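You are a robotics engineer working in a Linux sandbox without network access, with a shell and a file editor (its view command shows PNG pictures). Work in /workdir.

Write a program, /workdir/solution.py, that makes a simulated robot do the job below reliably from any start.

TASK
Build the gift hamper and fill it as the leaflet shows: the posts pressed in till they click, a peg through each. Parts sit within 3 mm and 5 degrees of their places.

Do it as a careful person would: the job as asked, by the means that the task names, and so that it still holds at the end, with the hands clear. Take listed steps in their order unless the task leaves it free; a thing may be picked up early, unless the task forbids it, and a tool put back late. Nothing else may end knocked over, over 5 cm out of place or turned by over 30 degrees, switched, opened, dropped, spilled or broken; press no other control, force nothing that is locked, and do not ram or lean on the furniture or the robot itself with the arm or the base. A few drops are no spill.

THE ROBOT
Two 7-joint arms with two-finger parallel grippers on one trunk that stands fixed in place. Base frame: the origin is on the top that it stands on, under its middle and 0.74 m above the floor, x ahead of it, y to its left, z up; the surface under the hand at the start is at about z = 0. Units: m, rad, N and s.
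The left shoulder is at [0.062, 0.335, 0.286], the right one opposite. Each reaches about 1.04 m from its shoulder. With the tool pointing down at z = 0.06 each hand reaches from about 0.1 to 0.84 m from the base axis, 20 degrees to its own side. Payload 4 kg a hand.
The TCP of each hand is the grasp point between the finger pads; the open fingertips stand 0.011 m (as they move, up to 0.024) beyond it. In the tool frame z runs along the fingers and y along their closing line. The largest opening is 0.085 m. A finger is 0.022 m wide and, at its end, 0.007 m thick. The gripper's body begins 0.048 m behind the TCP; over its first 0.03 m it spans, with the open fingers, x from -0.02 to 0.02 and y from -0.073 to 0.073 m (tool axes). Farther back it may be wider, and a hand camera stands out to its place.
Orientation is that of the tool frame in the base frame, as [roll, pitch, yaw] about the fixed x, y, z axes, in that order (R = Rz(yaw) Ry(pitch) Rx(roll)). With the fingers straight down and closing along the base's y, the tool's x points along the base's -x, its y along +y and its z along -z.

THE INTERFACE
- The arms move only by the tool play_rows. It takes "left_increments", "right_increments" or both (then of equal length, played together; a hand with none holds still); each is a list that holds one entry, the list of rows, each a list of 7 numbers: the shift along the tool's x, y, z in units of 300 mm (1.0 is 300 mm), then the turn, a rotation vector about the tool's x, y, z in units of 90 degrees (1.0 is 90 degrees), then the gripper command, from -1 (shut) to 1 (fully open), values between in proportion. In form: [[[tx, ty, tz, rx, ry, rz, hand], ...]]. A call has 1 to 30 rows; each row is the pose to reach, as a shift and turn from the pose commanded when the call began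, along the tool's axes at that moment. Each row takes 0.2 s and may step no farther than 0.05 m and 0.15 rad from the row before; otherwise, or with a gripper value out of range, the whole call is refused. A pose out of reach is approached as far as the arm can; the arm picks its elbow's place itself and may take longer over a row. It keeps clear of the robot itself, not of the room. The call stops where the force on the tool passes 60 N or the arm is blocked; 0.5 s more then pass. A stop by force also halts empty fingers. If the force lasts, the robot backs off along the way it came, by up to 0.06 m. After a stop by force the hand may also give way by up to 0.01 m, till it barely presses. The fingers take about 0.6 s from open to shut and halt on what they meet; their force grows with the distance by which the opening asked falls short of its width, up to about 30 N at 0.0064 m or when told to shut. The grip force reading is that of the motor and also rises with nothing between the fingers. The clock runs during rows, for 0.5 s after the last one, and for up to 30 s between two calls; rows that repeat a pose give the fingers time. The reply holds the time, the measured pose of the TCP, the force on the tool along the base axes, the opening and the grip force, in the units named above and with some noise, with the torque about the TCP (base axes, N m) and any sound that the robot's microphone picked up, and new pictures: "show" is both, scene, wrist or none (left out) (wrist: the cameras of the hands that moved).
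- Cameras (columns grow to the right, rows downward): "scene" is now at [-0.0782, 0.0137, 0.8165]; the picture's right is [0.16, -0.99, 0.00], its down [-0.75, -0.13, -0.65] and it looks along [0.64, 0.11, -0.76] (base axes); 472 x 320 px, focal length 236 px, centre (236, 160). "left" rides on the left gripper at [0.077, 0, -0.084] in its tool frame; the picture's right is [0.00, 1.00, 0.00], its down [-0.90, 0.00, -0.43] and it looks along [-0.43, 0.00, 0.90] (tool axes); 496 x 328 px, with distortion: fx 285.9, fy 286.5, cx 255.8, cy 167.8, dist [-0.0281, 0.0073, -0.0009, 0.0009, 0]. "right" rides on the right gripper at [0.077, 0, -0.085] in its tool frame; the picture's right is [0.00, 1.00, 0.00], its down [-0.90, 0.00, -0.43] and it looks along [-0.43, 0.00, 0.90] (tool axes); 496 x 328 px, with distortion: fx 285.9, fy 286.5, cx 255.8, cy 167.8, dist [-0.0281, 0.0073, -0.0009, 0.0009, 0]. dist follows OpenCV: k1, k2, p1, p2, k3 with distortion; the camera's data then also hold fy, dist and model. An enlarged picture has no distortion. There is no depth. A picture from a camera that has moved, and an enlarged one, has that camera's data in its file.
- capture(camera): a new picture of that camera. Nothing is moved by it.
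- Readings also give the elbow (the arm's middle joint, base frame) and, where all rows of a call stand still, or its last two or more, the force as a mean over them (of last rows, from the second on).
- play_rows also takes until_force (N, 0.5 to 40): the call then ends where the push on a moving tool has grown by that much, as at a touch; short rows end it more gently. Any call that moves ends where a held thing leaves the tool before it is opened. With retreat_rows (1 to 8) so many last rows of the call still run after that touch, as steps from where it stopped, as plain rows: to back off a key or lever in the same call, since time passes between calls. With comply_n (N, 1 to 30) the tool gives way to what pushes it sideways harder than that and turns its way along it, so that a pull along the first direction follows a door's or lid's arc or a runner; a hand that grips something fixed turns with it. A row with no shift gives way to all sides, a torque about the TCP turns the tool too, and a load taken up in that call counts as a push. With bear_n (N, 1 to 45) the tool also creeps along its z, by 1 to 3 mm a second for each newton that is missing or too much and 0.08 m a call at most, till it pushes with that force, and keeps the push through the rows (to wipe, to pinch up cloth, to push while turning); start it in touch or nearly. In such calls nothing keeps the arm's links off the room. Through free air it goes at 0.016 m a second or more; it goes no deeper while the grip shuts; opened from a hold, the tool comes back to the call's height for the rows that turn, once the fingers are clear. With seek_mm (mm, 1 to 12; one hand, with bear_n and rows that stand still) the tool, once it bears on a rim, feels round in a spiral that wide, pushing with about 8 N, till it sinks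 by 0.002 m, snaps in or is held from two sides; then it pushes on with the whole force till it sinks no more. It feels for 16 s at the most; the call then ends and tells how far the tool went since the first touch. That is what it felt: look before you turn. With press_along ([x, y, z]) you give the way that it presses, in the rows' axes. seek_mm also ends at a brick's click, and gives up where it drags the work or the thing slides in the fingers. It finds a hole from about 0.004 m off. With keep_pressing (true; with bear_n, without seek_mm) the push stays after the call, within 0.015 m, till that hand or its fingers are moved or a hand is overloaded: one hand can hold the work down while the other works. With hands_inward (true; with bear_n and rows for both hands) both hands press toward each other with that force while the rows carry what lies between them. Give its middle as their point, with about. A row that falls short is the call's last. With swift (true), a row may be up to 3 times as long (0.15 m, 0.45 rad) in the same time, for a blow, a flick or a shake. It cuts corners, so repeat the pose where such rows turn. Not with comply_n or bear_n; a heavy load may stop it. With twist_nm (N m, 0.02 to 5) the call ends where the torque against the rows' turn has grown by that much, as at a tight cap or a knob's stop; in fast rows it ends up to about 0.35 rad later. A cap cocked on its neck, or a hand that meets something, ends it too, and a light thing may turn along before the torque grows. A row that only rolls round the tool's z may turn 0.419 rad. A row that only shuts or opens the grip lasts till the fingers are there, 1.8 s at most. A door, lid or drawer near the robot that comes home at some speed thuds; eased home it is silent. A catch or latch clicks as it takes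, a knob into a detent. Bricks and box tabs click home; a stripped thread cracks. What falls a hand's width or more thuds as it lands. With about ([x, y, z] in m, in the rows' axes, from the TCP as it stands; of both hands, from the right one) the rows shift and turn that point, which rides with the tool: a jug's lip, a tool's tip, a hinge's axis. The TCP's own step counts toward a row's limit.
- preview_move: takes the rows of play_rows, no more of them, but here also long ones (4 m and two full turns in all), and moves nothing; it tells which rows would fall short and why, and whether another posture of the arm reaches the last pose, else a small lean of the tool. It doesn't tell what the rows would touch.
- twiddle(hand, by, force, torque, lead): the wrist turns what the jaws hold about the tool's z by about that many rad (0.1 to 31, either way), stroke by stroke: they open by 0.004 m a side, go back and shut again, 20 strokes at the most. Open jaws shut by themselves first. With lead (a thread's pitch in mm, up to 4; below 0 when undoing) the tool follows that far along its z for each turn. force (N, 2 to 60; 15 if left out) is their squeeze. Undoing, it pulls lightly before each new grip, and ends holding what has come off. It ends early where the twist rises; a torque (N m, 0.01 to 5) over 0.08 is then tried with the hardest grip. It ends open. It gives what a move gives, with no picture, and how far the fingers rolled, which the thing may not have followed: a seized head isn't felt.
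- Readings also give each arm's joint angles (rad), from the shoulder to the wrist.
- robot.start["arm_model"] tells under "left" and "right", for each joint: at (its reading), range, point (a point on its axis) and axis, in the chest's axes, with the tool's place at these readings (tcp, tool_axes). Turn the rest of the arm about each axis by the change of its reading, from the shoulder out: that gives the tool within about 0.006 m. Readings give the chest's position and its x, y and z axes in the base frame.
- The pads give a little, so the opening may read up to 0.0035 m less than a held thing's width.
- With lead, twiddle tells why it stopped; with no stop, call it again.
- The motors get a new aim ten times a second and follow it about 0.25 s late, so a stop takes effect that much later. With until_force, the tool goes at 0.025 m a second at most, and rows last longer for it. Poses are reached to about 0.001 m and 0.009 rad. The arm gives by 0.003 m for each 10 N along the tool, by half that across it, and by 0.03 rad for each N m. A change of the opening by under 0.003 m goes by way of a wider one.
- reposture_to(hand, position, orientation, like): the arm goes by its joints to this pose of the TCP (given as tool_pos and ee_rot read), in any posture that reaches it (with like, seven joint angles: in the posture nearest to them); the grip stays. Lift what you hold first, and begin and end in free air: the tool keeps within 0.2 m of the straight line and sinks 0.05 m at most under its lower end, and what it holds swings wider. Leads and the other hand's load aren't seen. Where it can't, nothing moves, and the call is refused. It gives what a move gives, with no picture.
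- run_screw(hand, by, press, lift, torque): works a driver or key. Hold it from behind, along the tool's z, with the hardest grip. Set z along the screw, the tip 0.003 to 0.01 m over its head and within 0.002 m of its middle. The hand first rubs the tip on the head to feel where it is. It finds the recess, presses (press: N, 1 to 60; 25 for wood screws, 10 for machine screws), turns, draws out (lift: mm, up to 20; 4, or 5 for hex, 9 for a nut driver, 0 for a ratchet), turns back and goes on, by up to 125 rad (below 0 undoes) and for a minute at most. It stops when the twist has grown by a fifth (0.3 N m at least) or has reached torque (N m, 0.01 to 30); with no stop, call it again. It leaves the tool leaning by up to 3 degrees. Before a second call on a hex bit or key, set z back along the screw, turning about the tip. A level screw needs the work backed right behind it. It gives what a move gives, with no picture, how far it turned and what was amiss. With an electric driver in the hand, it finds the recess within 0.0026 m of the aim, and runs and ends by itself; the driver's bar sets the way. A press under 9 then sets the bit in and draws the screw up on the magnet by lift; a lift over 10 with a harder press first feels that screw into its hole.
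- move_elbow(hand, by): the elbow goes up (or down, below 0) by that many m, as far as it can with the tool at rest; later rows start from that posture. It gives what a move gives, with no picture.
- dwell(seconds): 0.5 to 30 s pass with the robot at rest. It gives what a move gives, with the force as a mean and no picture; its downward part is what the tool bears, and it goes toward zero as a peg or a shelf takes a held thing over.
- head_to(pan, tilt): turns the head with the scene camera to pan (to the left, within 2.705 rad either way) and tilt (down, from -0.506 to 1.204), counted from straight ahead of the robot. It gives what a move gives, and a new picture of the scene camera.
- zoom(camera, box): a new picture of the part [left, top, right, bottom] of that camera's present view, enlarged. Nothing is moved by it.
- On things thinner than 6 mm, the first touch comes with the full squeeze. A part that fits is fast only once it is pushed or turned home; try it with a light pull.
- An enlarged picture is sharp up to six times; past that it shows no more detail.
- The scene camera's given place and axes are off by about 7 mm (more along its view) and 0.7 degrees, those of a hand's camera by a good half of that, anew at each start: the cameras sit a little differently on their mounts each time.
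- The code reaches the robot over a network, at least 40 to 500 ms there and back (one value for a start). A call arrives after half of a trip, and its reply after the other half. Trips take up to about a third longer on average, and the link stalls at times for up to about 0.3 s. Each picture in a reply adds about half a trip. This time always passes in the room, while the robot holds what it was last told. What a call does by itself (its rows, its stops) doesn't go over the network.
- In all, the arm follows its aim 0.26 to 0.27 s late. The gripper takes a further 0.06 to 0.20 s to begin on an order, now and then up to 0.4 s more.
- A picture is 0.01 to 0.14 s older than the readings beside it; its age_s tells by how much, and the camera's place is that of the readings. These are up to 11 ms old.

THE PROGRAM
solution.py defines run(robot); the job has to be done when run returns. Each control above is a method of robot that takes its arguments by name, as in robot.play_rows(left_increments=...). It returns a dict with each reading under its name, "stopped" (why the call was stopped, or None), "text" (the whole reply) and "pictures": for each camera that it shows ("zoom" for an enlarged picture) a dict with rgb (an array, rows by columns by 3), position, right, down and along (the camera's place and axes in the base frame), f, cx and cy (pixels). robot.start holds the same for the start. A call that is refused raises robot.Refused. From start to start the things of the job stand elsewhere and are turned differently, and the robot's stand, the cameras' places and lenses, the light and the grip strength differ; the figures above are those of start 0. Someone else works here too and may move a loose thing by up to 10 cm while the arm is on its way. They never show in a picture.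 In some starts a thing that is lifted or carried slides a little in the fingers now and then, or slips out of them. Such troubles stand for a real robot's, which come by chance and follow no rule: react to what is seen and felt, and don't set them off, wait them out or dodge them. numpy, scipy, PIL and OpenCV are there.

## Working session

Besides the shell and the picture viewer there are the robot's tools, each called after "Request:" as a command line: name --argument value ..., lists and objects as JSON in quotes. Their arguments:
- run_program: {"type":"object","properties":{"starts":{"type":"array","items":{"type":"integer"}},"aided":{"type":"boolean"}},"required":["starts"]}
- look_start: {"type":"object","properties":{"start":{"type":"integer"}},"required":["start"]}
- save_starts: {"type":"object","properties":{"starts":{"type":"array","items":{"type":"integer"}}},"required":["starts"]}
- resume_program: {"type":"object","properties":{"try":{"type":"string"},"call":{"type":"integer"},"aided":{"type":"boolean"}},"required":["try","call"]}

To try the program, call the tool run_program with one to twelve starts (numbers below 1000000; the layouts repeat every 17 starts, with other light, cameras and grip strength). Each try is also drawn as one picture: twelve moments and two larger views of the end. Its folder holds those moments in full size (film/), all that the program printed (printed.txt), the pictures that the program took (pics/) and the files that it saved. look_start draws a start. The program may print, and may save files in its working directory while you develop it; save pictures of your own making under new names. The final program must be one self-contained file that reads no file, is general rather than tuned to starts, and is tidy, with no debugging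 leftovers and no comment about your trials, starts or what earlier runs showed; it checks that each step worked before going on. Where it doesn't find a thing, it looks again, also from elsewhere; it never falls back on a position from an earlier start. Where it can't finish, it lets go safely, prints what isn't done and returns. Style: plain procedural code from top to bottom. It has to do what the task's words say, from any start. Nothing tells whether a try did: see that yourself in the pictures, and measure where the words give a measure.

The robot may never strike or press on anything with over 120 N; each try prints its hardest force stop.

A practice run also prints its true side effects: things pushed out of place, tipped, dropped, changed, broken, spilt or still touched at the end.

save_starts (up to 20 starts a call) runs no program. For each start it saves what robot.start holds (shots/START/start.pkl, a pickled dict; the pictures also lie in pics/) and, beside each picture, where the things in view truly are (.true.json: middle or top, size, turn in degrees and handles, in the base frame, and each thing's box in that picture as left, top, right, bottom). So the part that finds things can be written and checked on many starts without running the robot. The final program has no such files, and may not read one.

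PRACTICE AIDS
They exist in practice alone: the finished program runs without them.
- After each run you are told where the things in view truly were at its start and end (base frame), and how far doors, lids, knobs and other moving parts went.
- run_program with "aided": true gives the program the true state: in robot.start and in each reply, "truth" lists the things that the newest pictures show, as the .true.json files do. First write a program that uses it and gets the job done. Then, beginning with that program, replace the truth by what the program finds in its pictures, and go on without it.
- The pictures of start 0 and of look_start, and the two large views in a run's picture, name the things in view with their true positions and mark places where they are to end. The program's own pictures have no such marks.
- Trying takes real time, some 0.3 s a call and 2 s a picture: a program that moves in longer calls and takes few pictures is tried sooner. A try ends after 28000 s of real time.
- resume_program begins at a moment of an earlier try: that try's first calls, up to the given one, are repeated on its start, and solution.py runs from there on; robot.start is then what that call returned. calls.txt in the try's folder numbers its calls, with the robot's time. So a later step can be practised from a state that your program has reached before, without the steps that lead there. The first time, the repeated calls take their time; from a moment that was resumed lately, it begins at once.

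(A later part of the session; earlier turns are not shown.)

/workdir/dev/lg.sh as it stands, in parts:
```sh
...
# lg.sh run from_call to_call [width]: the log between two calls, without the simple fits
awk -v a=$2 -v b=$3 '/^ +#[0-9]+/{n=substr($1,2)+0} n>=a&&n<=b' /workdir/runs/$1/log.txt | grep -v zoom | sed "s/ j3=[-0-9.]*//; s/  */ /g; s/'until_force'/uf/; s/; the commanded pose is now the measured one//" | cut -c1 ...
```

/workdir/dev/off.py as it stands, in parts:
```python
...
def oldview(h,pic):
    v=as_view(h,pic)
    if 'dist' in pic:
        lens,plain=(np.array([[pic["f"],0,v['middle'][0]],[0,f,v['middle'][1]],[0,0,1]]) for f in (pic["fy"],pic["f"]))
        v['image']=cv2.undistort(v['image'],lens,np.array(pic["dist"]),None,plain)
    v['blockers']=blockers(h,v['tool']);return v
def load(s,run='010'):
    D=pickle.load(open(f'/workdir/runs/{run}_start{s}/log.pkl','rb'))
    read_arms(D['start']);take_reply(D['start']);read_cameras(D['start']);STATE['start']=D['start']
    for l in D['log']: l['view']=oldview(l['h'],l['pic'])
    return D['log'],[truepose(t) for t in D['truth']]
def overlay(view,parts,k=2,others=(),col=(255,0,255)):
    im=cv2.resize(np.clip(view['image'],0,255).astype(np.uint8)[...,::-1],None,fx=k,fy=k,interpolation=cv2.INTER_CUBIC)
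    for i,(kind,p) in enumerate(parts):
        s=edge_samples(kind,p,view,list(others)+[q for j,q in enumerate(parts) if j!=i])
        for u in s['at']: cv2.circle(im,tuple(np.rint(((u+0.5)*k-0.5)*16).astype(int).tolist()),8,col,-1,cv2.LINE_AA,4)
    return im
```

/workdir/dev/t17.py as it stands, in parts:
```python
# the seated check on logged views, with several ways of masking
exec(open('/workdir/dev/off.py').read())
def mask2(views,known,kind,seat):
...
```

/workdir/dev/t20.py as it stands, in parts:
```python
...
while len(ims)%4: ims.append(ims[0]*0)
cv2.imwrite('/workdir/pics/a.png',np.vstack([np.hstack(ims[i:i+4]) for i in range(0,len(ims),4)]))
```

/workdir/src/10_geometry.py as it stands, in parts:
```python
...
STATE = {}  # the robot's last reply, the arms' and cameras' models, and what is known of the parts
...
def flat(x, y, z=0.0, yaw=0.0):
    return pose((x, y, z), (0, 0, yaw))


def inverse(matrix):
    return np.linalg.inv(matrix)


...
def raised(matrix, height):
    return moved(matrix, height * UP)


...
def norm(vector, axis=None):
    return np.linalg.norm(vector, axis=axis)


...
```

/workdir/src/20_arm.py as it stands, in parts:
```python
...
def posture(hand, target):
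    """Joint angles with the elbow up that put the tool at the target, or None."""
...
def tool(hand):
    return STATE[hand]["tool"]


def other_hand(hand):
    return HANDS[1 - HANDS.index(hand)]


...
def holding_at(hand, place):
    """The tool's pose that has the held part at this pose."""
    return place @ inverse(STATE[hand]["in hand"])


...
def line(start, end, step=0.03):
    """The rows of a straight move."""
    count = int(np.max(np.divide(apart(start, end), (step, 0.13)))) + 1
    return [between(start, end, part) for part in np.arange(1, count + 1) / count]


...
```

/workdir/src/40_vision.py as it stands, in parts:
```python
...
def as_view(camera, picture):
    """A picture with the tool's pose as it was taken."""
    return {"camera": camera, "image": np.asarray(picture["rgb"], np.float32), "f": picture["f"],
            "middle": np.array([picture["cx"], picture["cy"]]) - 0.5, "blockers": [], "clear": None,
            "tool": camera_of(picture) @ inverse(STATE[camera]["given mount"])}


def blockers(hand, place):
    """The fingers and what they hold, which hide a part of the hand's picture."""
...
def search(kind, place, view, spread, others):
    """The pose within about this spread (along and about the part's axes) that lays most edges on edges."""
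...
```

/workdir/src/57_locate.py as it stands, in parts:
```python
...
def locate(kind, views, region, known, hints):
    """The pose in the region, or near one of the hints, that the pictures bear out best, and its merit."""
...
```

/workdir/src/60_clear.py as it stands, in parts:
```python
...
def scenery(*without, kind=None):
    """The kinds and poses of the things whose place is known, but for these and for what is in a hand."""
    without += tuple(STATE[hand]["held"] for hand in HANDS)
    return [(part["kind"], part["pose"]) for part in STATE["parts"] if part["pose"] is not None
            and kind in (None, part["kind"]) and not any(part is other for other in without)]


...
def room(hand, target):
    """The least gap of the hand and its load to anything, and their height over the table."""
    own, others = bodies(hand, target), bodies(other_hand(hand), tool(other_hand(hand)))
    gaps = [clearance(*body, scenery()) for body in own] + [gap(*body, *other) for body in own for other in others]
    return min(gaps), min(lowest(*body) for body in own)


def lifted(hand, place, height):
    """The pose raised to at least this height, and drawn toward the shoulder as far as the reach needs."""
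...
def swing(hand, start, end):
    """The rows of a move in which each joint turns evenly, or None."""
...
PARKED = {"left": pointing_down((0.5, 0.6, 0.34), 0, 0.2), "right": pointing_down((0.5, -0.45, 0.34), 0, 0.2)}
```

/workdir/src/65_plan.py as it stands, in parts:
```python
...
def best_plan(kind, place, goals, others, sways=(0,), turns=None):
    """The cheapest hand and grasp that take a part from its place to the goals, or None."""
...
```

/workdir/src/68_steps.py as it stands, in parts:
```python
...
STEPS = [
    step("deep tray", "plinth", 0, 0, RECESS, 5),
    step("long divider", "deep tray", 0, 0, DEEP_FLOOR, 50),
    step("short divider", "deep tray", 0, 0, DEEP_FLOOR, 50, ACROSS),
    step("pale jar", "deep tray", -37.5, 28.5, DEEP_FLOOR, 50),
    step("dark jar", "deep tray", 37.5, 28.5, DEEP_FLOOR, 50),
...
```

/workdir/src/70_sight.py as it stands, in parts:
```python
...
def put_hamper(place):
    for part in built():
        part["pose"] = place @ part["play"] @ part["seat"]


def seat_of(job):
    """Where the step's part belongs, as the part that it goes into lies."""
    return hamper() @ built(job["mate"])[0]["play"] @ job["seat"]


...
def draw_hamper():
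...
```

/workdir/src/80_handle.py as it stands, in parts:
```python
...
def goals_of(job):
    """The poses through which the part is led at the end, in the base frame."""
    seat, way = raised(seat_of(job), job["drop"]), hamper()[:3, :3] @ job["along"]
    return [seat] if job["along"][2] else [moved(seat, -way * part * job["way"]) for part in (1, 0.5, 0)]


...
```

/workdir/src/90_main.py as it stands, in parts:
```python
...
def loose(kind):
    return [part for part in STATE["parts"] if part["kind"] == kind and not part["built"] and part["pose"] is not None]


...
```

```bash
cd /workdir; ls runs/019_start103; cat runs/019_start103/printed.txt; tail -5 runs/019_start103/calls.txt | cut -c1-200; awk '/STEP 13/,0' runs/019_start103/log.txt | grep -v zoom | sed "s/ j3=[-0-9.]*//; s/  */ /g" | cut -c1-170 | tail -70; grep END runs/019_*/log.txt
```

```text
calls.txt
film
film.png
log.txt
pics
printed.txt
solution.py
Setback with the deep tray: the deep tray is not where it was.
Setback with the plain divider: the divider did not meet the rim.
Setback with the lid: the hamper is not where it was.
658 1241.4 s play_rows
659 1241.7 s zoom
660 1245.3 s play_rows
661 1248.7 s play_rows
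662 1249.0 s zoom
 #615 t=1146 r n=2 [ 514.2 -309.1 64. ] F [0.6, -0.1, -0.4] T [0.03, -0.01, 0.05] o=31.8/0
 lined up [-0.48 -0.06 -0.36] [-1.6 0. -5. ]
 #616 t=1149 r n=9 {'until_force': 5} [ 514.2 -309.1 37.4] F [-0.4, 0.7, 0.3] T [0.01, 0.04, -0.03] o=31.8/0
 #617 t=1150 r n=1 [ 514.1 -309.1 37.3] F [0.1, -0.7, 1.3] T [-0.09, 0.1, -0.01] o=18.5/23
 #618 t=1152 r n=7 [ 514.2 -309.6 96.8] F [-0.1, 1.2, -1.0] T [-0.01, -0.01, -0.01] o=18.5/23
 fit[388] lid v[619] su=0.83 col=0.92 d=[-0.02 1.97 0.42] [ 0.3 -0.3 -4.9] at [ 514.6 -309.4 59.9]
 fit[389] lid v[619] su=0.84 col=0.92 d=[-0.04 1.99 0.43] [ 0.6 -1. -5.3] at [ 514.6 -309.5 59.9]
 fit[390] lid v[619] su=0.84 col=0.92 d=[-0.04 1.99 0.43] [ 0.7 -1. -5.2] at [ 514.6 -309.5 59.9]
 LOAD moved 2.0mm 5mrad [-0.02 1.97 0.42] [ 0.3 -0.3 -4.9]
 > seat_part lid cpu 96
 > aim_at_seat lid cpu 96
 #620 t=1156 r n=9 [ 571.9 -112. 164.1] F [0.1, -0.4, -1.8] T [0.02, 0.01, -0.01] o=18.5/23
 #621 t=1158 r n=9 [518.3 110.9 180.4] F [-0.1, -0.6, -1.7] T [0.01, 0.01, -0.02] o=18.5/23
 fit[391] lid v[622] su=0.83 col=0.91 d=[-0.03 2.04 0.42] [ 0.6 -0.4 -4.9] at [519.3 111.1 143.8]
 fit[392] lid v[622] su=0.83 col=0.91 d=[-0.06 2.08 0.44] [ 1.4 -1.5 -5.7] at [519.3 111. 143.9]
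 fit[393] lid v[622] su=0.83 col=0.91 d=[-0.06 2.08 0.44] [ 1.5 -1.5 -5.7] at [519.3 111. 143.9]
 LOAD moved 0.1mm 0mrad [-0.01 0.07 -0.01] [ 0.3 -0.1 -0.1]
 #623 t=1161 r n=4 [516.8 107.5 146.8] F [-0.3, 0.2, -1.4] T [-0.03, -0.01, 0.0] o=18.5/23
 fit[394] lid v[624] su=0.85 col=0.91 d=[-0.03 2.03 0.42] [ 0.7 -0.3 -5.2] at [517.1 107.5 110. ]
 fit[395] lid v[624] su=0.85 col=0.91 d=[-0.05 2.07 0.44] [ 1.5 -1.3 -5.8] at [517.1 107.4 110.1]
 fit[396] lid v[624] su=0.85 col=0.91 d=[-0.05 2.07 0.44] [ 1.6 -1.3 -5.8] at [517.1 107.4 110.1]
 LOAD moved 0.0mm 0mrad [ 0. -0.01 0.01] [ 0.2 0.1 -0.3]
 fit[397] hamper v[608, 622, 624] su=0.67 col=1.00 d=[ 0.03 -0.11 -0.05] [ 0.1 -0.3 -0.3] at [517.9 107.4 -0. ]
 fit[398] shallow tray v[608, 622, 624] su=0.66 col=0.83 d=[-0. -0.01 0.01] [-0.2 0. 0.2] at [517.8 108.3 65. ]
 #625 t=1163 r n=2 [518.4 108.1 144.8] F [-0.8, 0.4, -2.3] T [-0.01, -0.02, 0.03] o=18.5/23
 #626 t=1164 r n=2 [518.3 108.9 144.5] F [-0.2, 0.7, -2.0] T [-0.04, -0.03, -0.05] o=18.5/23
 #627 t=1166 r n=2 [518.3 108.7 144.3] F [0.1, 0.6, -1.5] T [0.04, 0.03, -0.01] o=18.5/23
 #628 t=1167 r n=2 [519.4 107.9 144.5] F [-0.8, 0.7, -1.0] T [0.04, -0.02, -0.02] o=18.5/23
 lined up [ 0.21 0.44 -0.17] [ 5.6 -0.9 -0.3]
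 > enter lid cpu 98
 #629 t=1169 r n=6 {'until_force': 3} [519.8 107.7 140.3] F [-1.0, -0.7, 0.3] T [-0.03, -0.07, -0.01] o=18.2/22
 > push_home lid cpu 98
 #630 t=1170 r n=2 {'until_force': 6} [519.9 107.7 140.3] F [0.2, 1.0, 1.1] T [-0.03, -0.03, -0.01] o=18.2/23 stopped in row 2 (right hand): UF
 > let_go cpu 98
 #631 t=1172 r n=1 [519.9 107.7 140.2] F [-0.7, -0.7, 0.5] T [0.02, -0.02, 0.0] o=21.6/0
 #632 t=1174 r n=5 [520.7 107.1 199.6] F [-0.5, -0.3, -0.8] T [0.03, 0.03, 0.02] o=21.6/0
 > look_round cpu 98
 #633 t=1176 r n=9 [484. 97.9 252.9] F [0.5, 0.5, -0.6] T [0.02, -0.02, -0.01] o=21.6/0
 #634 t=1178 r n=1 [484.1 98. 252.6] F [0.0, -0.5, 0.7] T [0.0, 0.0, 0.0] o=85.2/0
 #636 t=1181 r n=11 [374.3 169.2 253. ] F [0.1, -0.7, 1.4] T [-0.02, 0.01, -0.02] o=85.2/0
 #637 t=1184 r move_elbow {'by': 0.1} [374.4 168.9 252.5] F [0.3, -0.1, -0.3] T [0.03, -0.01, 0.05] o=85.2/0 right hand out of reach, approached as far as the arm can: ro
 #638 t=1187 r n=11 [468.7 40.3 225.8] F [0.2, 0.1, 0.2] T [0.02, -0.04, 0.0] o=85.2/0
 #639 t=1191 r move_elbow {'by': 0.1} [468.5 40.6 226. ] F [0.2, -0.6, 0.3] T [-0.01, 0.0, 0.01] o=85.2/0 right hand out of reach, approached as far as the arm can: row 1
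 #641 t=1195 r n=16 [403.8 257.2 320.9] F [-0.5, 0.6, 0.3] T [0.03, 0.03, 0.02] o=85.2/0
 #642 t=1199 r move_elbow {'by': 0.1} [403.6 256.7 320.5] F [-0.5, 0.2, -0.2] T [-0.03, -0.03, 0.02] o=85.2/0
 #643 t=1203 r n=16 [528.7 115.1 252. ] F [-0.2, 0.1, 0.1] T [-0.04, 0.02, 0.01] o=85.2/0
 fit[399] hamper v[635] su=0.00 col=1.00 d=[0. 0. 0.] [0. 0. 0.] at [517.9 107.4 0. ]
 fit[400] hamper v[640] su=0.60 col=1.00 d=[2.24 0.87 0.14] [-0.5 0.3 1.6] at [517. 109.7 0.1]
 fit[401] hamper v[644] su=0.48 col=1.00 d=[-1.83 -0.76 -0.12] [ 2.6 -0.1 5.2] at [518.7 105.6 -0.1]
 fit[402] hamper v[635, 640, 644] su=0.47 col=1.00 d=[ 0.05 -0.29 -0.03] [ 1. 0.4 -0. ] at [518.2 107.5 -0. ]
 > recover cpu 99
 missing before []
 > survey cpu 99
 #645 t=1207 r n=8 [577.7 1.8 340.4] F [-0.6, 0.8, 0.1] T [-0.03, 0.0, 0.01] o=85.2/0
 #647 t=1210 r n=12 [ 580.2 -280.6 341.9] F [-0.7, 0.3, -0.8] T [-0.01, 0.01, 0.0] o=85.2/0
 #649 t=1213 r n=9 [ 498.2 -451.7 340.5] F [0.0, -0.2, -0.1] T [0.02, 0.04, 0.01] o=85.2/0
 #650 t=1216 l n=7 [579.8 522.3 341.4] F [-0.5, 0.2, -0.1] T [0.0, 0.02, -0.04] o=85.2/0
 #652 t=1220 l n=11 [580.2 258.8 339.3] F [0.1, -0.2, -0.1] T [-0.01, 0.01, 0.01] o=85.2/0
 > hunt lid cpu 100
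 LOCATE[0] lid v[646, 648, 651, 653] merit=0.079 middle [529. 115. 105.6] z-row [ 0.18 -0.04 -0.98]
 > look_round cpu 110
 #654 t=1234 l n=9 [491.4 125.6 261.3] F [-0.1, 0.0, 0.1] T [-0.02, 0.03, -0.04] o=85.2/0
 #656 t=1237 l n=7 [544.5 108.8 261.8] F [0.2, 0.0, -0.6] T [0.0, -0.02, 0.02] o=85.2/0
 #658 t=1241 l n=17 [478.7 195.6 232.5] F [-0.2, 0.2, -1.1] T [-0.02, 0.02, 0.01] o=85.2/0
 #660 t=1245 l n=13 [397.2 88.8 188.8] F [0.5, 0.0, -0.3] T [-0.01, -0.01, 0.0] o=85.2/0
 #661 t=1249 l n=13 [502.3 51.6 247.7] F [-0.7, -0.3, 0.5] T [-0.02, 0.01, -0.01] o=85.2/0
 fit[403] hamper v[655] su=0.41 col=1.00 d=[ 0.34 -2.79 0.25] [ 0.2 -0.2 -1.8] at [520.4 108.5 0.3]
 fit[404] hamper v[657] su=0.55 col=1.00 d=[-2.68 0.55 0.51] [ 1.7 -0.7 -0.7] at [517.2 105.4 0.5]
 fit[405] hamper v[659] su=0.20 col=1.00 d=[ 1.67 2.77 -0.12] [ -0. 1.1 -20.1] at [514.9 109.7 -0.1]
 fit[406] hamper v[662] su=0.41 col=1.00 d=[-0.87 -1.72 0.25] [ 0.2 1.7 -2.3] at [519.4 107.3 0.2]
runs/019_start100/log.txt:END call 944 cpu 179.36140906
runs/019_start101/log.txt:END call 1017 cpu 166.880442295
runs/019_start102/log.txt:END call 972 cpu 144.259734321
runs/019_start104/log.txt:END call 862 cpu 149.164217423
runs/019_start105/log.txt:END call 1043 cpu 116.141758342
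runs/019_start106/log.txt:END call 859 cpu 177.639408392
runs/019_start107/log.txt:END call 805 cpu 116.927479845
runs/019_start108/log.txt:END call 1312 cpu 262.824236032
runs/019_start109/log.txt:END call 1045 cpu 129.528252218
```

```bash
cd /workdir; for s in 105 107 109; do echo == $s; grep -n -m1 -B14 -A3 "no free way" runs/019_start$s/log.txt | grep -v zoom | sed "s/ j3=[-0-9.]*//; s/  */ /g" | cut -c1-170; done
```

```text
== 105
1611- fit[444] post v[849] su=0.90 col=0.91 d=[ 0.02 -0.17 0. ] [0. 0. 0.1] at [ 695.6 -112.1 12. ]
1612- #850 t=1424 l n=2 [696.3 -53.5 38.8] F [0.2, -0.5, 0.2] T [0.02, 0.01, 0.01] o=46.3/0
1613- lined up [-0.24 -0.45 0.14] [-0.9 3. 2.4]
1614- #851 t=1426 l n=5 {'until_force': 5} [697.5 -54.2 24.4] F [1.2, 0.0, 0.2] T [-0.02, 0.0, 0.06] o=46.3/0
1615- #852 t=1428 l n=1 [697.7 -54.5 24.8] F [0.9, 0.1, 0.2] T [-0.02, 0.02, 0.01] o=34.1/30
1616- #853 t=1430 l n=7 [696.4 -55. 83.2] F [-0.5, 0.1, -0.5] T [0.06, 0.01, -0.03] o=34.1/30
1618- fit[445] post v[854] su=0.90 col=0.92 d=[-0.35 -0.15 0.69] [-0. 4.8 4.7] at [ 695.7 -113.3 70.2]
1619- fit[446] post v[854] su=0.91 col=0.92 d=[-0.46 -0.15 0.87] [-0.1 5.1 5.1] at [ 695.7 -113.4 70. ]
1620- fit[447] post v[854] su=0.91 col=0.92 d=[-0.46 -0.15 0.91] [-0.1 4.6 5.1] at [ 695.7 -113.4 70. ]
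1621- LOAD moved 0.8mm 7mrad [-0.35 -0.15 0.69] [-0. 4.8 4.7]
1622- > seat_part post cpu 101
1623- > aim_at_seat post cpu 101
1624: ! SETBACK in aim_at_seat no free way was found
1625- ! SETBACK in seat_part no free way was found
1626- > recover cpu 101
1627- > put_aside cpu 101
== 107
1286- fit[406] post v[605] su=0.92 col=0.95 d=[ 0.19 0.12 -0. ] [-0. -0. 0.] at [ 702.3 -145.8 -0. ]
1287- #606 t=1109 l n=2 [ 703.7 -109.6 38.3] F [0.8, -0.4, 0.7] T [-0.01, 0.0, 0.01] o=46.0/0
1288- #607 t=1111 l n=2 [ 704.7 -109. 38.3] F [0.2, 0.1, 0.2] T [0.0, -0.03, -0.03] o=46.0/0
1289- lined up [-0.8 -0.13 0.28] [ 4.1 -2. -4.6]
1290- #608 t=1112 l n=5 {'until_force': 5} [ 704.2 -109.5 25.3] F [0.3, 0.6, -0.5] T [0.0, 0.01, -0.01] o=46.0/0
1291- #609 t=1114 l n=1 [ 705. -109.5 25.8] F [-0.4, -0.5, 0.3] T [0.02, 0.0, 0.01] o=34.0/37
1292- #610 t=1116 l n=7 [ 706.2 -108.4 86.3] F [0.2, 0.3, -0.9] T [0.04, 0.04, 0.01] o=34.0/37
1294- fit[407] post v[611] su=0.92 col=0.95 d=[ 0.37 0.35 -0.26] [-0. -2.5 -7.3] at [ 704.2 -145.2 60. ]
1295- fit[408] post v[611] su=0.92 col=0.95 d=[-0.05 0.3 -0.23] [-0.2 -8.7 -8.9] at [ 704.2 -145.6 60. ]
1296- fit[409] post v[611] su=0.92 col=0.95 d=[-0.09 0.3 -0.14] [ -0.2 -10.4 -8.9] at [ 704.2 -145.6 60.1]
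1297- LOAD moved 0.6mm 8mrad [ 0.37 0.35 -0.26] [-0. -2.5 -7.3]
1298- > seat_part post cpu 99
1299- > aim_at_seat post cpu 99
1300: ! SETBACK in aim_at_seat no free way was found
1301- ! SETBACK in seat_part no free way was found
1302- > recover cpu 100
1303- > put_aside cpu 100
== 109
1508- fit[421] post v[774] su=0.92 col=0.93 d=[-0.15 0.05 -0. ] [-0. -0. 1.4] at [702.5 -92.4 -0. ]
1509- #775 t=1129 l n=2 [706.6 -52.6 35.5] F [0.5, 0.3, -0.2] T [-0.01, -0.01, 0.01] o=46.0/0
1510- #776 t=1130 l n=2 [705.8 -54. 35.6] F [-0.6, 0.5, -0.8] T [-0.06, 0.04, 0.03] o=46.0/0
1511- lined up [-0.53 0.26 0.67] [-5.8 -4. 0.8]
1512- #777 t=1131 l n=5 {'until_force': 5} [705.8 -54.2 23.7] F [-0.7, -0.5, 0.4] T [0.04, 0.0, 0.0] o=46.0/0
1513- #778 t=1133 l n=1 [705.9 -54.1 23.7] F [-0.5, -0.2, -0.1] T [0.01, -0.04, 0.04] o=34.1/38
1514- #779 t=1135 l n=7 [705.2 -53.3 84.3] F [-0.9, 0.3, -1.0] T [0.04, -0.02, 0.0] o=34.1/38
1516- fit[422] post v[780] su=0.92 col=0.93 d=[ 0.08 -0.25 -0.21] [-0. -1.9 4.4] at [701.7 -91.8 61.1]
1517- fit[423] post v[780] su=0.92 col=0.93 d=[-0.02 -0.22 -0.19] [-0. -4.1 5.4] at [701.7 -91.9 61.1]
1518- fit[424] post v[780] su=0.92 col=0.93 d=[-0.03 -0.22 -0.17] [-0. -4.6 5.3] at [701.7 -91.9 61.2]
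1519- LOAD moved 0.3mm 5mrad [ 0.08 -0.25 -0.21] [-0. -1.9 4.4]
1520- > seat_part post cpu 100
1521- > aim_at_seat post cpu 100
1522: ! SETBACK in aim_at_seat no free way was found
1523- ! SETBACK in seat_part no free way was found
1524- > recover cpu 100
1525- > put_aside cpu 100
```

```bash
cd /workdir; export OMP_NUM_THREADS=1 OPENBLAS_NUM_THREADS=1; cat > dev/t22.py <<'E'
# how far single views disagree on the hamper, by camera
import re,sys,glob,numpy as np,collections
for d in sorted(glob.glob(f'/workdir/runs/{sys.argv[1]}_*')):
    cam={};acc=collections.defaultdict(list);step=None;inround=False
    for l in open(d+'/log.txt'):
        m=re.match(r'\s+#(\d+) zoom (\w+)',l)
        if m: cam[m[1]]=m[2]
        if l.startswith(' > '): inround='look_round' in l
        m=re.search(r'hamper v\[(\d+)\] su=([\d.]+) .*? d=\[(.*?)\]',l)
        if m and inround and float(m[2])>0.5: acc[cam[m[1]]].append((float(m[2]),np.linalg.norm(np.array(m[3].split(),float)[:2])))
    print(d[-8:],*[f"{h}: n={len(v)} su={np.median([a for a,b in v]):.2f} d50={np.median([b for a,b in v]):.2f} d90={np.percentile([b for a,b in v],90):.2f} |" for h,v in sorted(acc.items())])
E
python3 dev/t22.py 019; ls runs/019_start103/pics | tail -12; head -c 700 runs/019_start103/pics/$(ls runs/019_start103/pics | grep json | tail -1); head -12 runs/019_start103/log.txt | cut -c1-150
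```

```text
start100 left: n=47 su=0.89 d50=0.28 d90=0.75 | right: n=8 su=0.82 d50=0.25 d90=0.50 |
start101 left: n=50 su=0.90 d50=0.35 d90=0.81 | right: n=5 su=0.81 d50=0.43 d90=0.87 |
start102 left: n=50 su=0.89 d50=0.26 d90=0.99 | right: n=5 su=0.88 d50=0.46 d90=0.89 |
start103 left: n=39 su=0.90 d50=0.31 d90=0.85 | right: n=1 su=0.60 d50=2.40 d90=2.40 |
start104 left: n=50 su=0.93 d50=0.27 d90=0.44 | right: n=8 su=0.88 d50=0.44 d90=1.02 |
start105 left: n=37 su=0.91 d50=0.25 d90=0.47 | right: n=2 su=0.66 d50=1.50 d90=1.73 |
start106 left: n=47 su=0.93 d50=0.29 d90=0.52 | right: n=8 su=0.87 d50=0.27 d90=0.55 |
start107 left: n=38 su=0.85 d50=0.28 d90=0.93 | right: n=1 su=0.81 d50=0.78 d90=0.78 |
start108 left: n=50 su=0.92 d50=0.29 d90=0.70 | right: n=11 su=0.84 d50=0.76 d90=1.17 |
start109 left: n=38 su=0.91 d50=0.27 d90=0.59 | right: n=5 su=0.77 d50=0.42 d90=0.81 |
704_zoom.json
704_zoom.png
706_zoom.json
706_zoom.png
708_zoom.json
708_zoom.png
710_zoom.json
710_zoom.png
712_zoom.json
712_zoom.png
715_zoom.json
715_zoom.png
{"position": [0.5439, 0.0048, 0.343], "right": [-0.0708, -0.9071, -0.4149], "down": [-0.994, 0.0296, 0.1049], "along": [-0.0829, 0.4199, -0.9037], "f": 276.3, "cx": 254.7, "cy": 165.4, "age_s": 0.048}   #1 t=11 l reposture_to  [579.8 520.2 339.9] F [0.4, 0.0, -0.1] T [0.03, 0.02, 0.01] o=85.3/0 j3=-0.04
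   #2 t=21 r reposture_to  [580.1   0.  340. ] F [0.5, -0.8, -0.7] T [0.02, 0.02, -0.03] o=85.2/0 j3=0.00
   #3 t=22 r n=2  [579.9   0.1 340.1] F [0.0, 0.3, -0.1] T [0.0, 0.01, 0.05] o=85.2/0 j3=0.01
   #4 zoom right [0, 0, 496, 328]
   #5 t=26 r n=11  [ 579.9 -280.8  340.3] F [0.3, 0.1, -0.7] T [0.03, 0.0, 0.0] o=85.2/0 j3=0.04
   #6 zoom right [0, 0, 496, 328]
   #7 t=27 l n=2  [580.7 520.2 339.8] F [-0.1, -0.4, 0.3] T [-0.01, 0.02, -0.01] o=85.3/0 j3=-0.03
   #8 zoom left [0, 0, 496, 328]
   #9 t=31 l n=10  [578.5 261.  340.5] F [0.7, 0.0, -0.4] T [-0.01, -0.02, -0.02] o=85.3/0 j3=-0.11
   #10 zoom left [0, 0, 496, 328]
STEP 0 deep tray call 10 cpu 32
 > choose deep tray cpu 32
```

```bash
cd /workdir; grep "hamper v\[.*,\|STEP\|PLAY" runs/019_start103/log.txt | tail -22 | cut -c1-150;  awk '/STEP 13/,0' runs/019_start103/log.txt | head -22 | cut -c1-150; for s in 100 101 102 104 105 106 107 108 109; do awk '/STEP 13/,/STEP 14/' runs/019_start$s/log.txt | grep "LOAD\|enter\|SEATED\|SETB" | awk '/LOAD/&&n++{next}1' | cut -c1-70 | tr '\n' '|' | sed 's/  */ /g; s/> enter lid cpu [0-9]*/E/g'; echo; done
```

```text
  fit[257] hamper v[378, 444, 446] su=0.79 col=1.00 d=[-0.06 -0.08 -0.28] [-5.  -0.6 -1.1] at [516.1 107.7  -0.3]
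  fit[262] hamper v[465, 467, 469] su=0.83 col=1.00 d=[ 0.   -0.17 -0.  ] [-2.2 -0.4 -0.2] at [516.2 107.3  -0. ]
 PLAY [0.59 0.19 0.  ] [0. 0. 0.] [ 0.6  -0.24  0.  ] [0.  0.  0.6]
STEP 9 plain divider call 469 cpu 77
  fit[285] hamper v[471, 484, 486] su=0.77 col=1.00 d=[ 0.04 -0.23 -0.48] [-3.9  0.5 -0.3] at [516.2 107.2  -0.5]
  fit[290] hamper v[504, 506, 508] su=0.90 col=1.00 d=[-0.04 -0.18 -0.2 ] [-2.6  2.6 -0. ] at [516.  107.4  -0.2]
 PLAY [0.69 0.15 0.  ] [0.  0.  0.4] [ 0.72 -0.12  0.  ] [0.  0.  1.4]
STEP 10 red bar call 508 cpu 82
  fit[313] hamper v[510, 524, 526] su=0.72 col=1.00 d=[ 0.1  -0.25 -0.25] [-4.6 -0.2  0.2] at [516.1 107.3  -0.3]
  fit[318] hamper v[536, 538, 542] su=0.87 col=1.00 d=[-0.06 -0.14 -0.11] [-2.3  1.7 -0.1] at [516.2 107.5  -0.1]
 PLAY [0.72 0.18 0.  ] [0.  0.  0.2] [ 0.8 -0.   0. ] [0.  0.  1.6]
STEP 11 green bar call 542 cpu 86
  fit[341] hamper v[545, 557, 559] su=0.72 col=1.00 d=[-0.03 -0.2  -0.44] [-3.9  0.3 -0.1] at [516.1 107.3  -0.4]
  fit[346] hamper v[568, 570, 573] su=0.85 col=1.00 d=[-0.05 -0.14 -0.32] [-2.1  0.9 -0.1] at [516.3 107.1  -0.3]
 PLAY [0.92 0.17 0.  ] [0.  0.  0.5] [0.87 0.08 0.  ] [0.  0.  1.8]
STEP 12 blue bar call 573 cpu 91
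  fit[369] hamper v[575, 589, 591] su=0.69 col=1.00 d=[ 0.02 -0.   -0.62] [-3.9  0.5  0.4] at [516.3 107.2  -0.6]
  fit[374] hamper v[599, 601, 603] su=0.87 col=1.00 d=[-0.01 -0.12 -0.38] [-2.1  0.6  0. ] at [516.4 107.3  -0.4]
 PLAY [0.96 0.2  0.  ] [0.  0.  0.9] [0.88 0.16 0.  ] [0.  0.  2.1]
STEP 13 lid call 603 cpu 96
  fit[397] hamper v[608, 622, 624] su=0.67 col=1.00 d=[ 0.03 -0.11 -0.05] [ 0.1 -0.3 -0.3] at [517.9 107.4  -0. ]
  fit[402] hamper v[635, 640, 644] su=0.47 col=1.00 d=[ 0.05 -0.29 -0.03] [ 1.   0.4 -0. ] at [518.2 107.5  -0. ]
STEP 13 lid call 603 cpu 96
 > choose lid cpu 96
 > overview cpu 96
   #604 t=1126 l n=10  [549.1 368.8 255.6] F [0.2, -0.1, 0.1] T [0.0, 0.01, -0.02] o=85.2/0 j3=0.38
   #605 t=1128 l n=10  [501.2 597.9 338.1] F [-0.2, -0.4, 0.4] T [0.0, -0.04, 0.02] o=85.2/0 j3=0.36
   #606 t=1132 r n=12  [ 614.4 -168.6  305.8] F [-0.8, 0.5, -0.1] T [-0.04, 0.03, -0.01] o=85.2/0 j3=0.05
   #607 t=1135 r n=11  [541.4 108.2 239.7] F [-0.4, 0.8, -0.2] T [0.04, 0.03, -0.01] o=85.2/0 j3=0.05
   #608 zoom right [36, 27, 468, 313]
  fit[385] hamper v[608] su=0.74 col=1.00 d=[ 0.1  -1.31 -0.12] [ 0.4 -0.  -0.1] at [517.8 107.4  -0.1]
 > take lid right cost=0.0 open=32 grasp=[ 0.    0.   38.13] [ 2221.4 -2221.4    -0. ] cpu 96
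   #609 t=1137 r n=1  [541.4 108.1 239.9] F [-0.4, -0.3, 0.2] T [-0.02, 0.03, 0.0] o=31.8/0 j3=0.05
   #610 t=1141 r n=17  [ 516.8 -308.2   97.4] F [-0.3, 0.3, -0.6] T [0.02, 0.01, 0.0] o=31.8/0 j3=0.11
   #611 zoom right [50, 23, 458, 293]
  fit[386] lid v[611] su=0.83 col=0.93 d=[-0.85  0.29  0.  ] [0.  0.  5.3] at [ 514.7 -309.4    0. ]
   #612 t=1143 r n=4  [ 512.  -309.6   63.7] F [0.8, -0.1, -0.3] T [0.01, 0.02, 0.01] o=31.8/0 j3=0.09
   #613 zoom right [3, 2, 496, 328]
  fit[387] lid v[613] su=0.68 col=0.93 d=[0.05 0.06 0.  ] [-0.  -0.   0.1] at [ 514.6 -309.3    0. ]
   #614 t=1145 r n=2  [ 513.1 -308.2   63. ] F [-0.1, -1.6, 0.1] T [-0.04, 0.01, 0.02] o=31.8/0 j3=0.10
   #615 t=1146 r n=2  [ 514.2 -309.1   64. ] F [0.6, -0.1, -0.4] T [0.03, -0.01, 0.05] o=31.8/0 j3=0.10
  lined up [-0.48 -0.06 -0.36] [-1.6  0.  -5. ]
   #616 t=1149 r n=9 {'until_force': 5} [ 514.2 -309.1   37.4] F [-0.4, 0.7, 0.3] T [0.01, 0.04, -0.03] o=31.8/0 j3=0.09
   #617 t=1150 r n=1  [ 514.1 -309.1   37.3] F [0.1, -0.7, 1.3] T [-0.09, 0.1, -0.01] o=18.5/23 j3=0.09
 LOAD moved 0.9mm 7mrad [0.56 0.2 0.63] [ 1.4 -5.1 -4.2]| E| E| SEATED lid miss=0.7 [-0.6 0.34 -0.34] [-1.9 1.6 0.4]|
 LOAD moved 0.5mm 3mrad [0. 0.03 0.48] [ 0.3 -2. -1.6]| E| E| E| SEATED lid miss=0.8 [ 0.72 -0.25 -0. ] [-0. -0.1 -1.6]|
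 LOAD moved 1.9mm 2mrad [ 1.77 -0.19 0.67] [-1.1 -1.6 0.4]| E| SEATED lid miss=0.7 [ 0.05 0.65 -0.53] [-2. 0.1 2.2]|
 LOAD moved 0.5mm 4mrad [0.02 0.06 0.52] [ 0.4 -0.9 4.3]| E| SEATED lid miss=0.5 [ 0.38 -0.44 -0.3 ] [-1.7 -1.4 -1.9]|
 LOAD moved 1.6mm 3mrad [-1.49 -0.15 0.48] [-0.5 -0.4 -3. ]| E| E| E| SEATED lid miss=0.9 [ 0.07 -0.95 0.41] [-1.6 0.4 -2. ]|
 LOAD moved 1.3mm 2mrad [1.23 0.17 0.45] [ 0.7 0.6 -1.9]| E| SEATED lid miss=0.3 [ 0.06 0.29 -0.08] [1.3 1.8 0.5]|
 LOAD moved 0.9mm 3mrad [0.83 0.14 0.23] [ 0.8 -1.5 3. ]| E| SEATED lid miss=1.7 [-1.22 1.1 -0.29] [-1.4 -0.1 0.1]|
 LOAD moved 1.6mm 1mrad [0.12 1.46 0.54] [ 0. 0.5 -0.4]| E| E| E| SEATED lid miss=4.6 [-0.15 -1.67 2.19] [-34. 3.6 -0.2]| E| SEATED lid miss=0.8 [0.58 0.47 0.07] [-1.7 -0.5 0.6]|
 LOAD moved 1.0mm 4mrad [0.93 0.01 0.39] [-0.2 -3.6 -0.6]| E| SEATED lid miss=1.4 [-0.32 1.4 -0.36] [-0. 1.2 -0.7]|
```

```bash
cd /workdir; export OMP_NUM_THREADS=1 OPENBLAS_NUM_THREADS=1; cat > dev/t23.py <<'E'
exec(open('/workdir/dev/off.py').read())
import json,resource
D=pickle.load(open('/workdir/runs/019_start107/log.pkl','rb'));STATE.update(pickle.loads(D['snap'][13][1]));del D
STATE['reply']={'left_opening':0.0853,'right_opening':0.0853}
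put_hamper(flat(0.516,0.107,0,np.radians(91)));draw_hamper()
V=[]
for n in 708,710,712,715:
    p=json.load(open(f'/workdir/runs/019_start103/pics/{n}_zoom.json'));p['rgb']=cv2.imread(f'/workdir/runs/019_start103/pics/{n}_zoom.png')[...,::-1]
    v=as_view('left',p);v['blockers']=blockers('left',v['tool']);V.append(v)
part=loose('lid')[0];print(resource.getrusage(0).ru_maxrss/1e3)
for k in range(2):
    t=time.time();p,m=locate('lid',V,np.array([0.529,0.115])+[[-0.12],[0.12]],scenery(part),[seat_of(STEPS[13])]);print(m,p[:3,3],p[2,:3],time.time()-t,resource.getrusage(0).ru_maxrss/1e3)
cv2.imwrite('/workdir/pics/a.png',np.vstack([np.hstack([overlay(v,[('lid',p)],1) for v in V[i:i+2]]) for i in (0,2)]))
E
python3 dev/t23.py; free -m; ulimit -a | grep -i mem; ls -la runs/019_start108/log.pkl
```

```text
363.4
0.19938315 [0.51163411 0.11062388 0.11757204] [-0.02655096  0.10582562 -0.99403017] 9.890748977661133 523.68
0.19824314 [0.51159132 0.11066048 0.11796857] [-0.02518708  0.08868594 -0.99574114] 9.39958667755127 530.944
               total        used        free      shared  buff/cache   available
Mem:            3984         335        3281          13         598        3649
Swap:              0           0           0
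max locked memory           (kbytes, -l) 8192
max memory size             (kbytes, -m) unlimited
virtual memory              (kbytes, -v) unlimited
-rw-r--r-- 1 agent agent 394382231 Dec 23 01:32 runs/019_start108/log.pkl
```

View /workdir/pics/a.png

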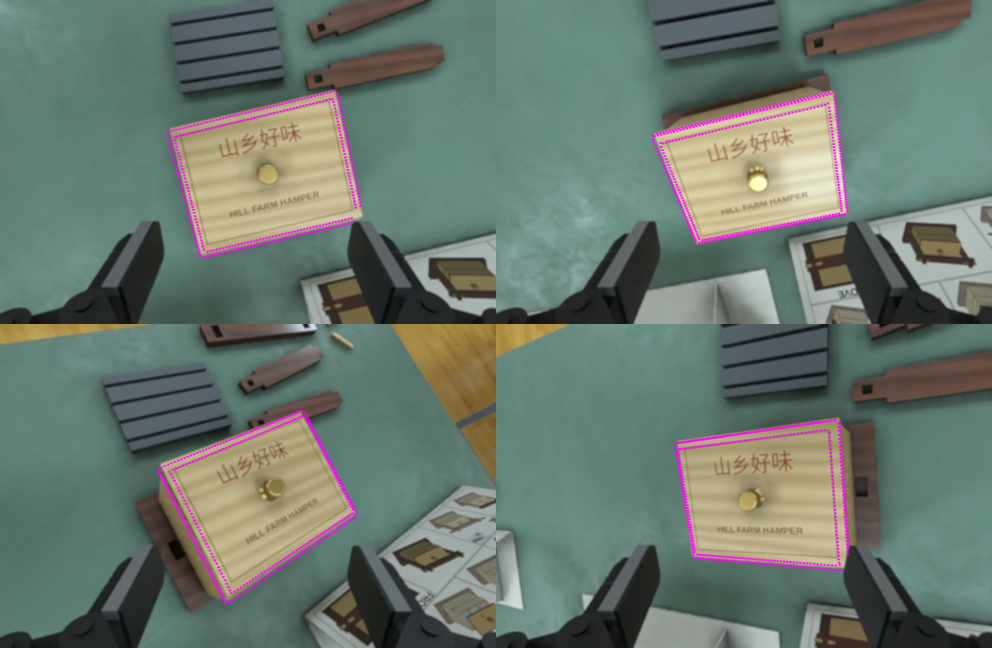

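```bash
cd /workdir; export OMP_NUM_THREADS=1 OPENBLAS_NUM_THREADS=1; cat > dev/t24.py <<'E'
exec(open('/workdir/dev/off.py').read())
for s in sys.argv[1:]:
    D=pickle.load(open(f'/workdir/runs/019_start{s}/log.pkl','rb'))
    n,job,st=D['choices'][-1];STATE.update(pickle.loads(st));del D;draw_hamper()
    STATE['reply']={'left_opening':0.034,'right_opening':0.0853}
    goals=goals_of(job);part,plan=min([(p,best_plan('post',p['pose'],goals,scenery(p))) for p in loose('post')],key=lambda o:o[1]['cost'] if o[1] else 99)
    h=plan['hand'];print(s,h,plan['cost'],job['seat'][:3,3],'other',tool(other_hand(h))[:3,3])
    STATE[other_hand(h)]['tool']=PARKED[other_hand(h)]
    STATE[h].update({'held':part,'in hand':inverse(plan['pose']),'tool':raised(part['pose']@plan['turn']@plan['pose'],0.06)})
    target=raised(holding_at(h,seat_of(job)),0.012+0.0015+0.035);now=tool(h)
    print('now',now[:3,3].round(3),now[:3,2].round(2),posture(h,now),'\ntarget',target[:3,3].round(3),target[:3,2].round(2),posture(h,target))
    for height in np.arange(min(now[2,3],target[2,3]),0.46,0.05):
        a,b=lifted(h,now,height),lifted(h,target,height);ac=swing(h,a,b)
        if ac is None: print(round(height,3),'no swing',posture(h,a) is None,posture(h,b) is None);continue
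        R=np.array([room(h,r) for r in [a]+ac]);print(round(height,3),R.min(0).round(3),R.argmin(0),len(R),'down',round(min(room(h,r)[0] for r in line(b,target)),4),(b-target)[:3,3].round(3))
E
python3 dev/t24.py 105 107 109
```

```text
105 right 0.41536132133818165 [-0.082  0.     0.097] other [0.58429382 0.26221044 0.34131699]
now [ 0.501 -0.205  0.085] [-0.   -0.72 -0.7 ] [ 0.6644583   0.95769597  0.          1.4207195   0.61281417  1.37249507 -2.55413155] 
target [0.541 0.007 0.182] [-0.02  0.7  -0.72] [ 0.24144957  0.68387613  0.          1.61094705 -0.99783411  0.94424885 -1.12801784]
0.085 [ 0.    -0.041] [18  9] 19 down 0.0 [0. 0. 0.]
0.135 [ 0.   -0.02] [19 11] 20 down 0.0 [0. 0. 0.]
0.185 [ 0. -0.] [19 11] 20 down 0.0 [0.    0.    0.003]
0.235 [0.    0.045] [18 11] 19 down 0.0 [0.    0.    0.053]
0.285 [0.028 0.091] [17 11] 19 down 0.0 [0.    0.    0.103]
0.335 [0.05  0.137] [ 0 10] 18 down 0.0 [0.    0.    0.153]
0.385 [0.05  0.184] [ 0 10] 17 down 0.0 [0.    0.    0.203]
0.435 no swing True False
107 left 4.5245541406744e-08 [-0.082  0.     0.097] other [ 0.5047 -0.4514  0.3394]
now [ 0.57  -0.144  0.085] [-0.   -0.72 -0.7 ] [ 0.45697139  0.9715186   0.          1.38628643 -1.17592817  0.77298745  2.00253647] 
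target [0.496 0.019 0.182] [ 0.13  0.69 -0.72] [0.91962618 1.02207129 0.         0.87599143 0.55656985 1.78472982 0.80105426]
0.085 [-0.007 -0.039] [10 14] 23 down 0.0019 [0. 0. 0.]
0.135 [ 0.002 -0.025] [20 13] 21 down 0.0019 [0. 0. 0.]
0.185 [ 0.002 -0.008] [19 13] 20 down 0.0019 [0.    0.    0.003]
0.235 [0.002 0.039] [18 12] 19 down 0.0019 [0.    0.    0.053]
0.285 [0.021 0.086] [15 11] 18 down -0.0082 [-0.018  0.024  0.103]
0.335 [0.039 0.133] [13 10] 17 down -0.009 [-0.047  0.063  0.153]
0.385 no swing False True
0.435 no swing False True
109 left 0.6000000997706495 [0.094 0.    0.097] other [ 0.5017 -0.4499  0.3403]
now [ 0.459 -0.05   0.087] [ 0.48  0.   -0.88] [ 0.98643905  0.69147693  0.          1.80684069  0.9015423   0.53812362 -1.7610179 ] 
target [0.508 0.24  0.177] [ 0.04 -0.88 -0.48] [-0.39798619  0.77917382  0.          1.76915482 -1.01047839  1.33987789 -0.56989188]
0.087 [-0.041 -0.051] [ 4 15] 27 down 0.0 [0. 0. 0.]
0.137 [-0.028 -0.033] [ 8 15] 26 down 0.0 [0. 0. 0.]
0.187 [-0.028 -0.009] [ 6 15] 25 down 0.0 [0.   0.   0.01]
0.237 [-0.031  0.039] [ 9 14] 24 down 0.0 [0.   0.   0.06]
0.287 [-0.023  0.088] [12 13] 23 down 0.0 [0.   0.   0.11]
0.337 [0.026 0.138] [12 12] 22 down 0.0 [0.   0.   0.16]
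0.387 [0.05  0.188] [ 0 12] 22 down 0.0 [0.   0.   0.21]
0.437 [0.05  0.239] [ 0 12] 22 down 0.0 [0.   0.   0.26]
```

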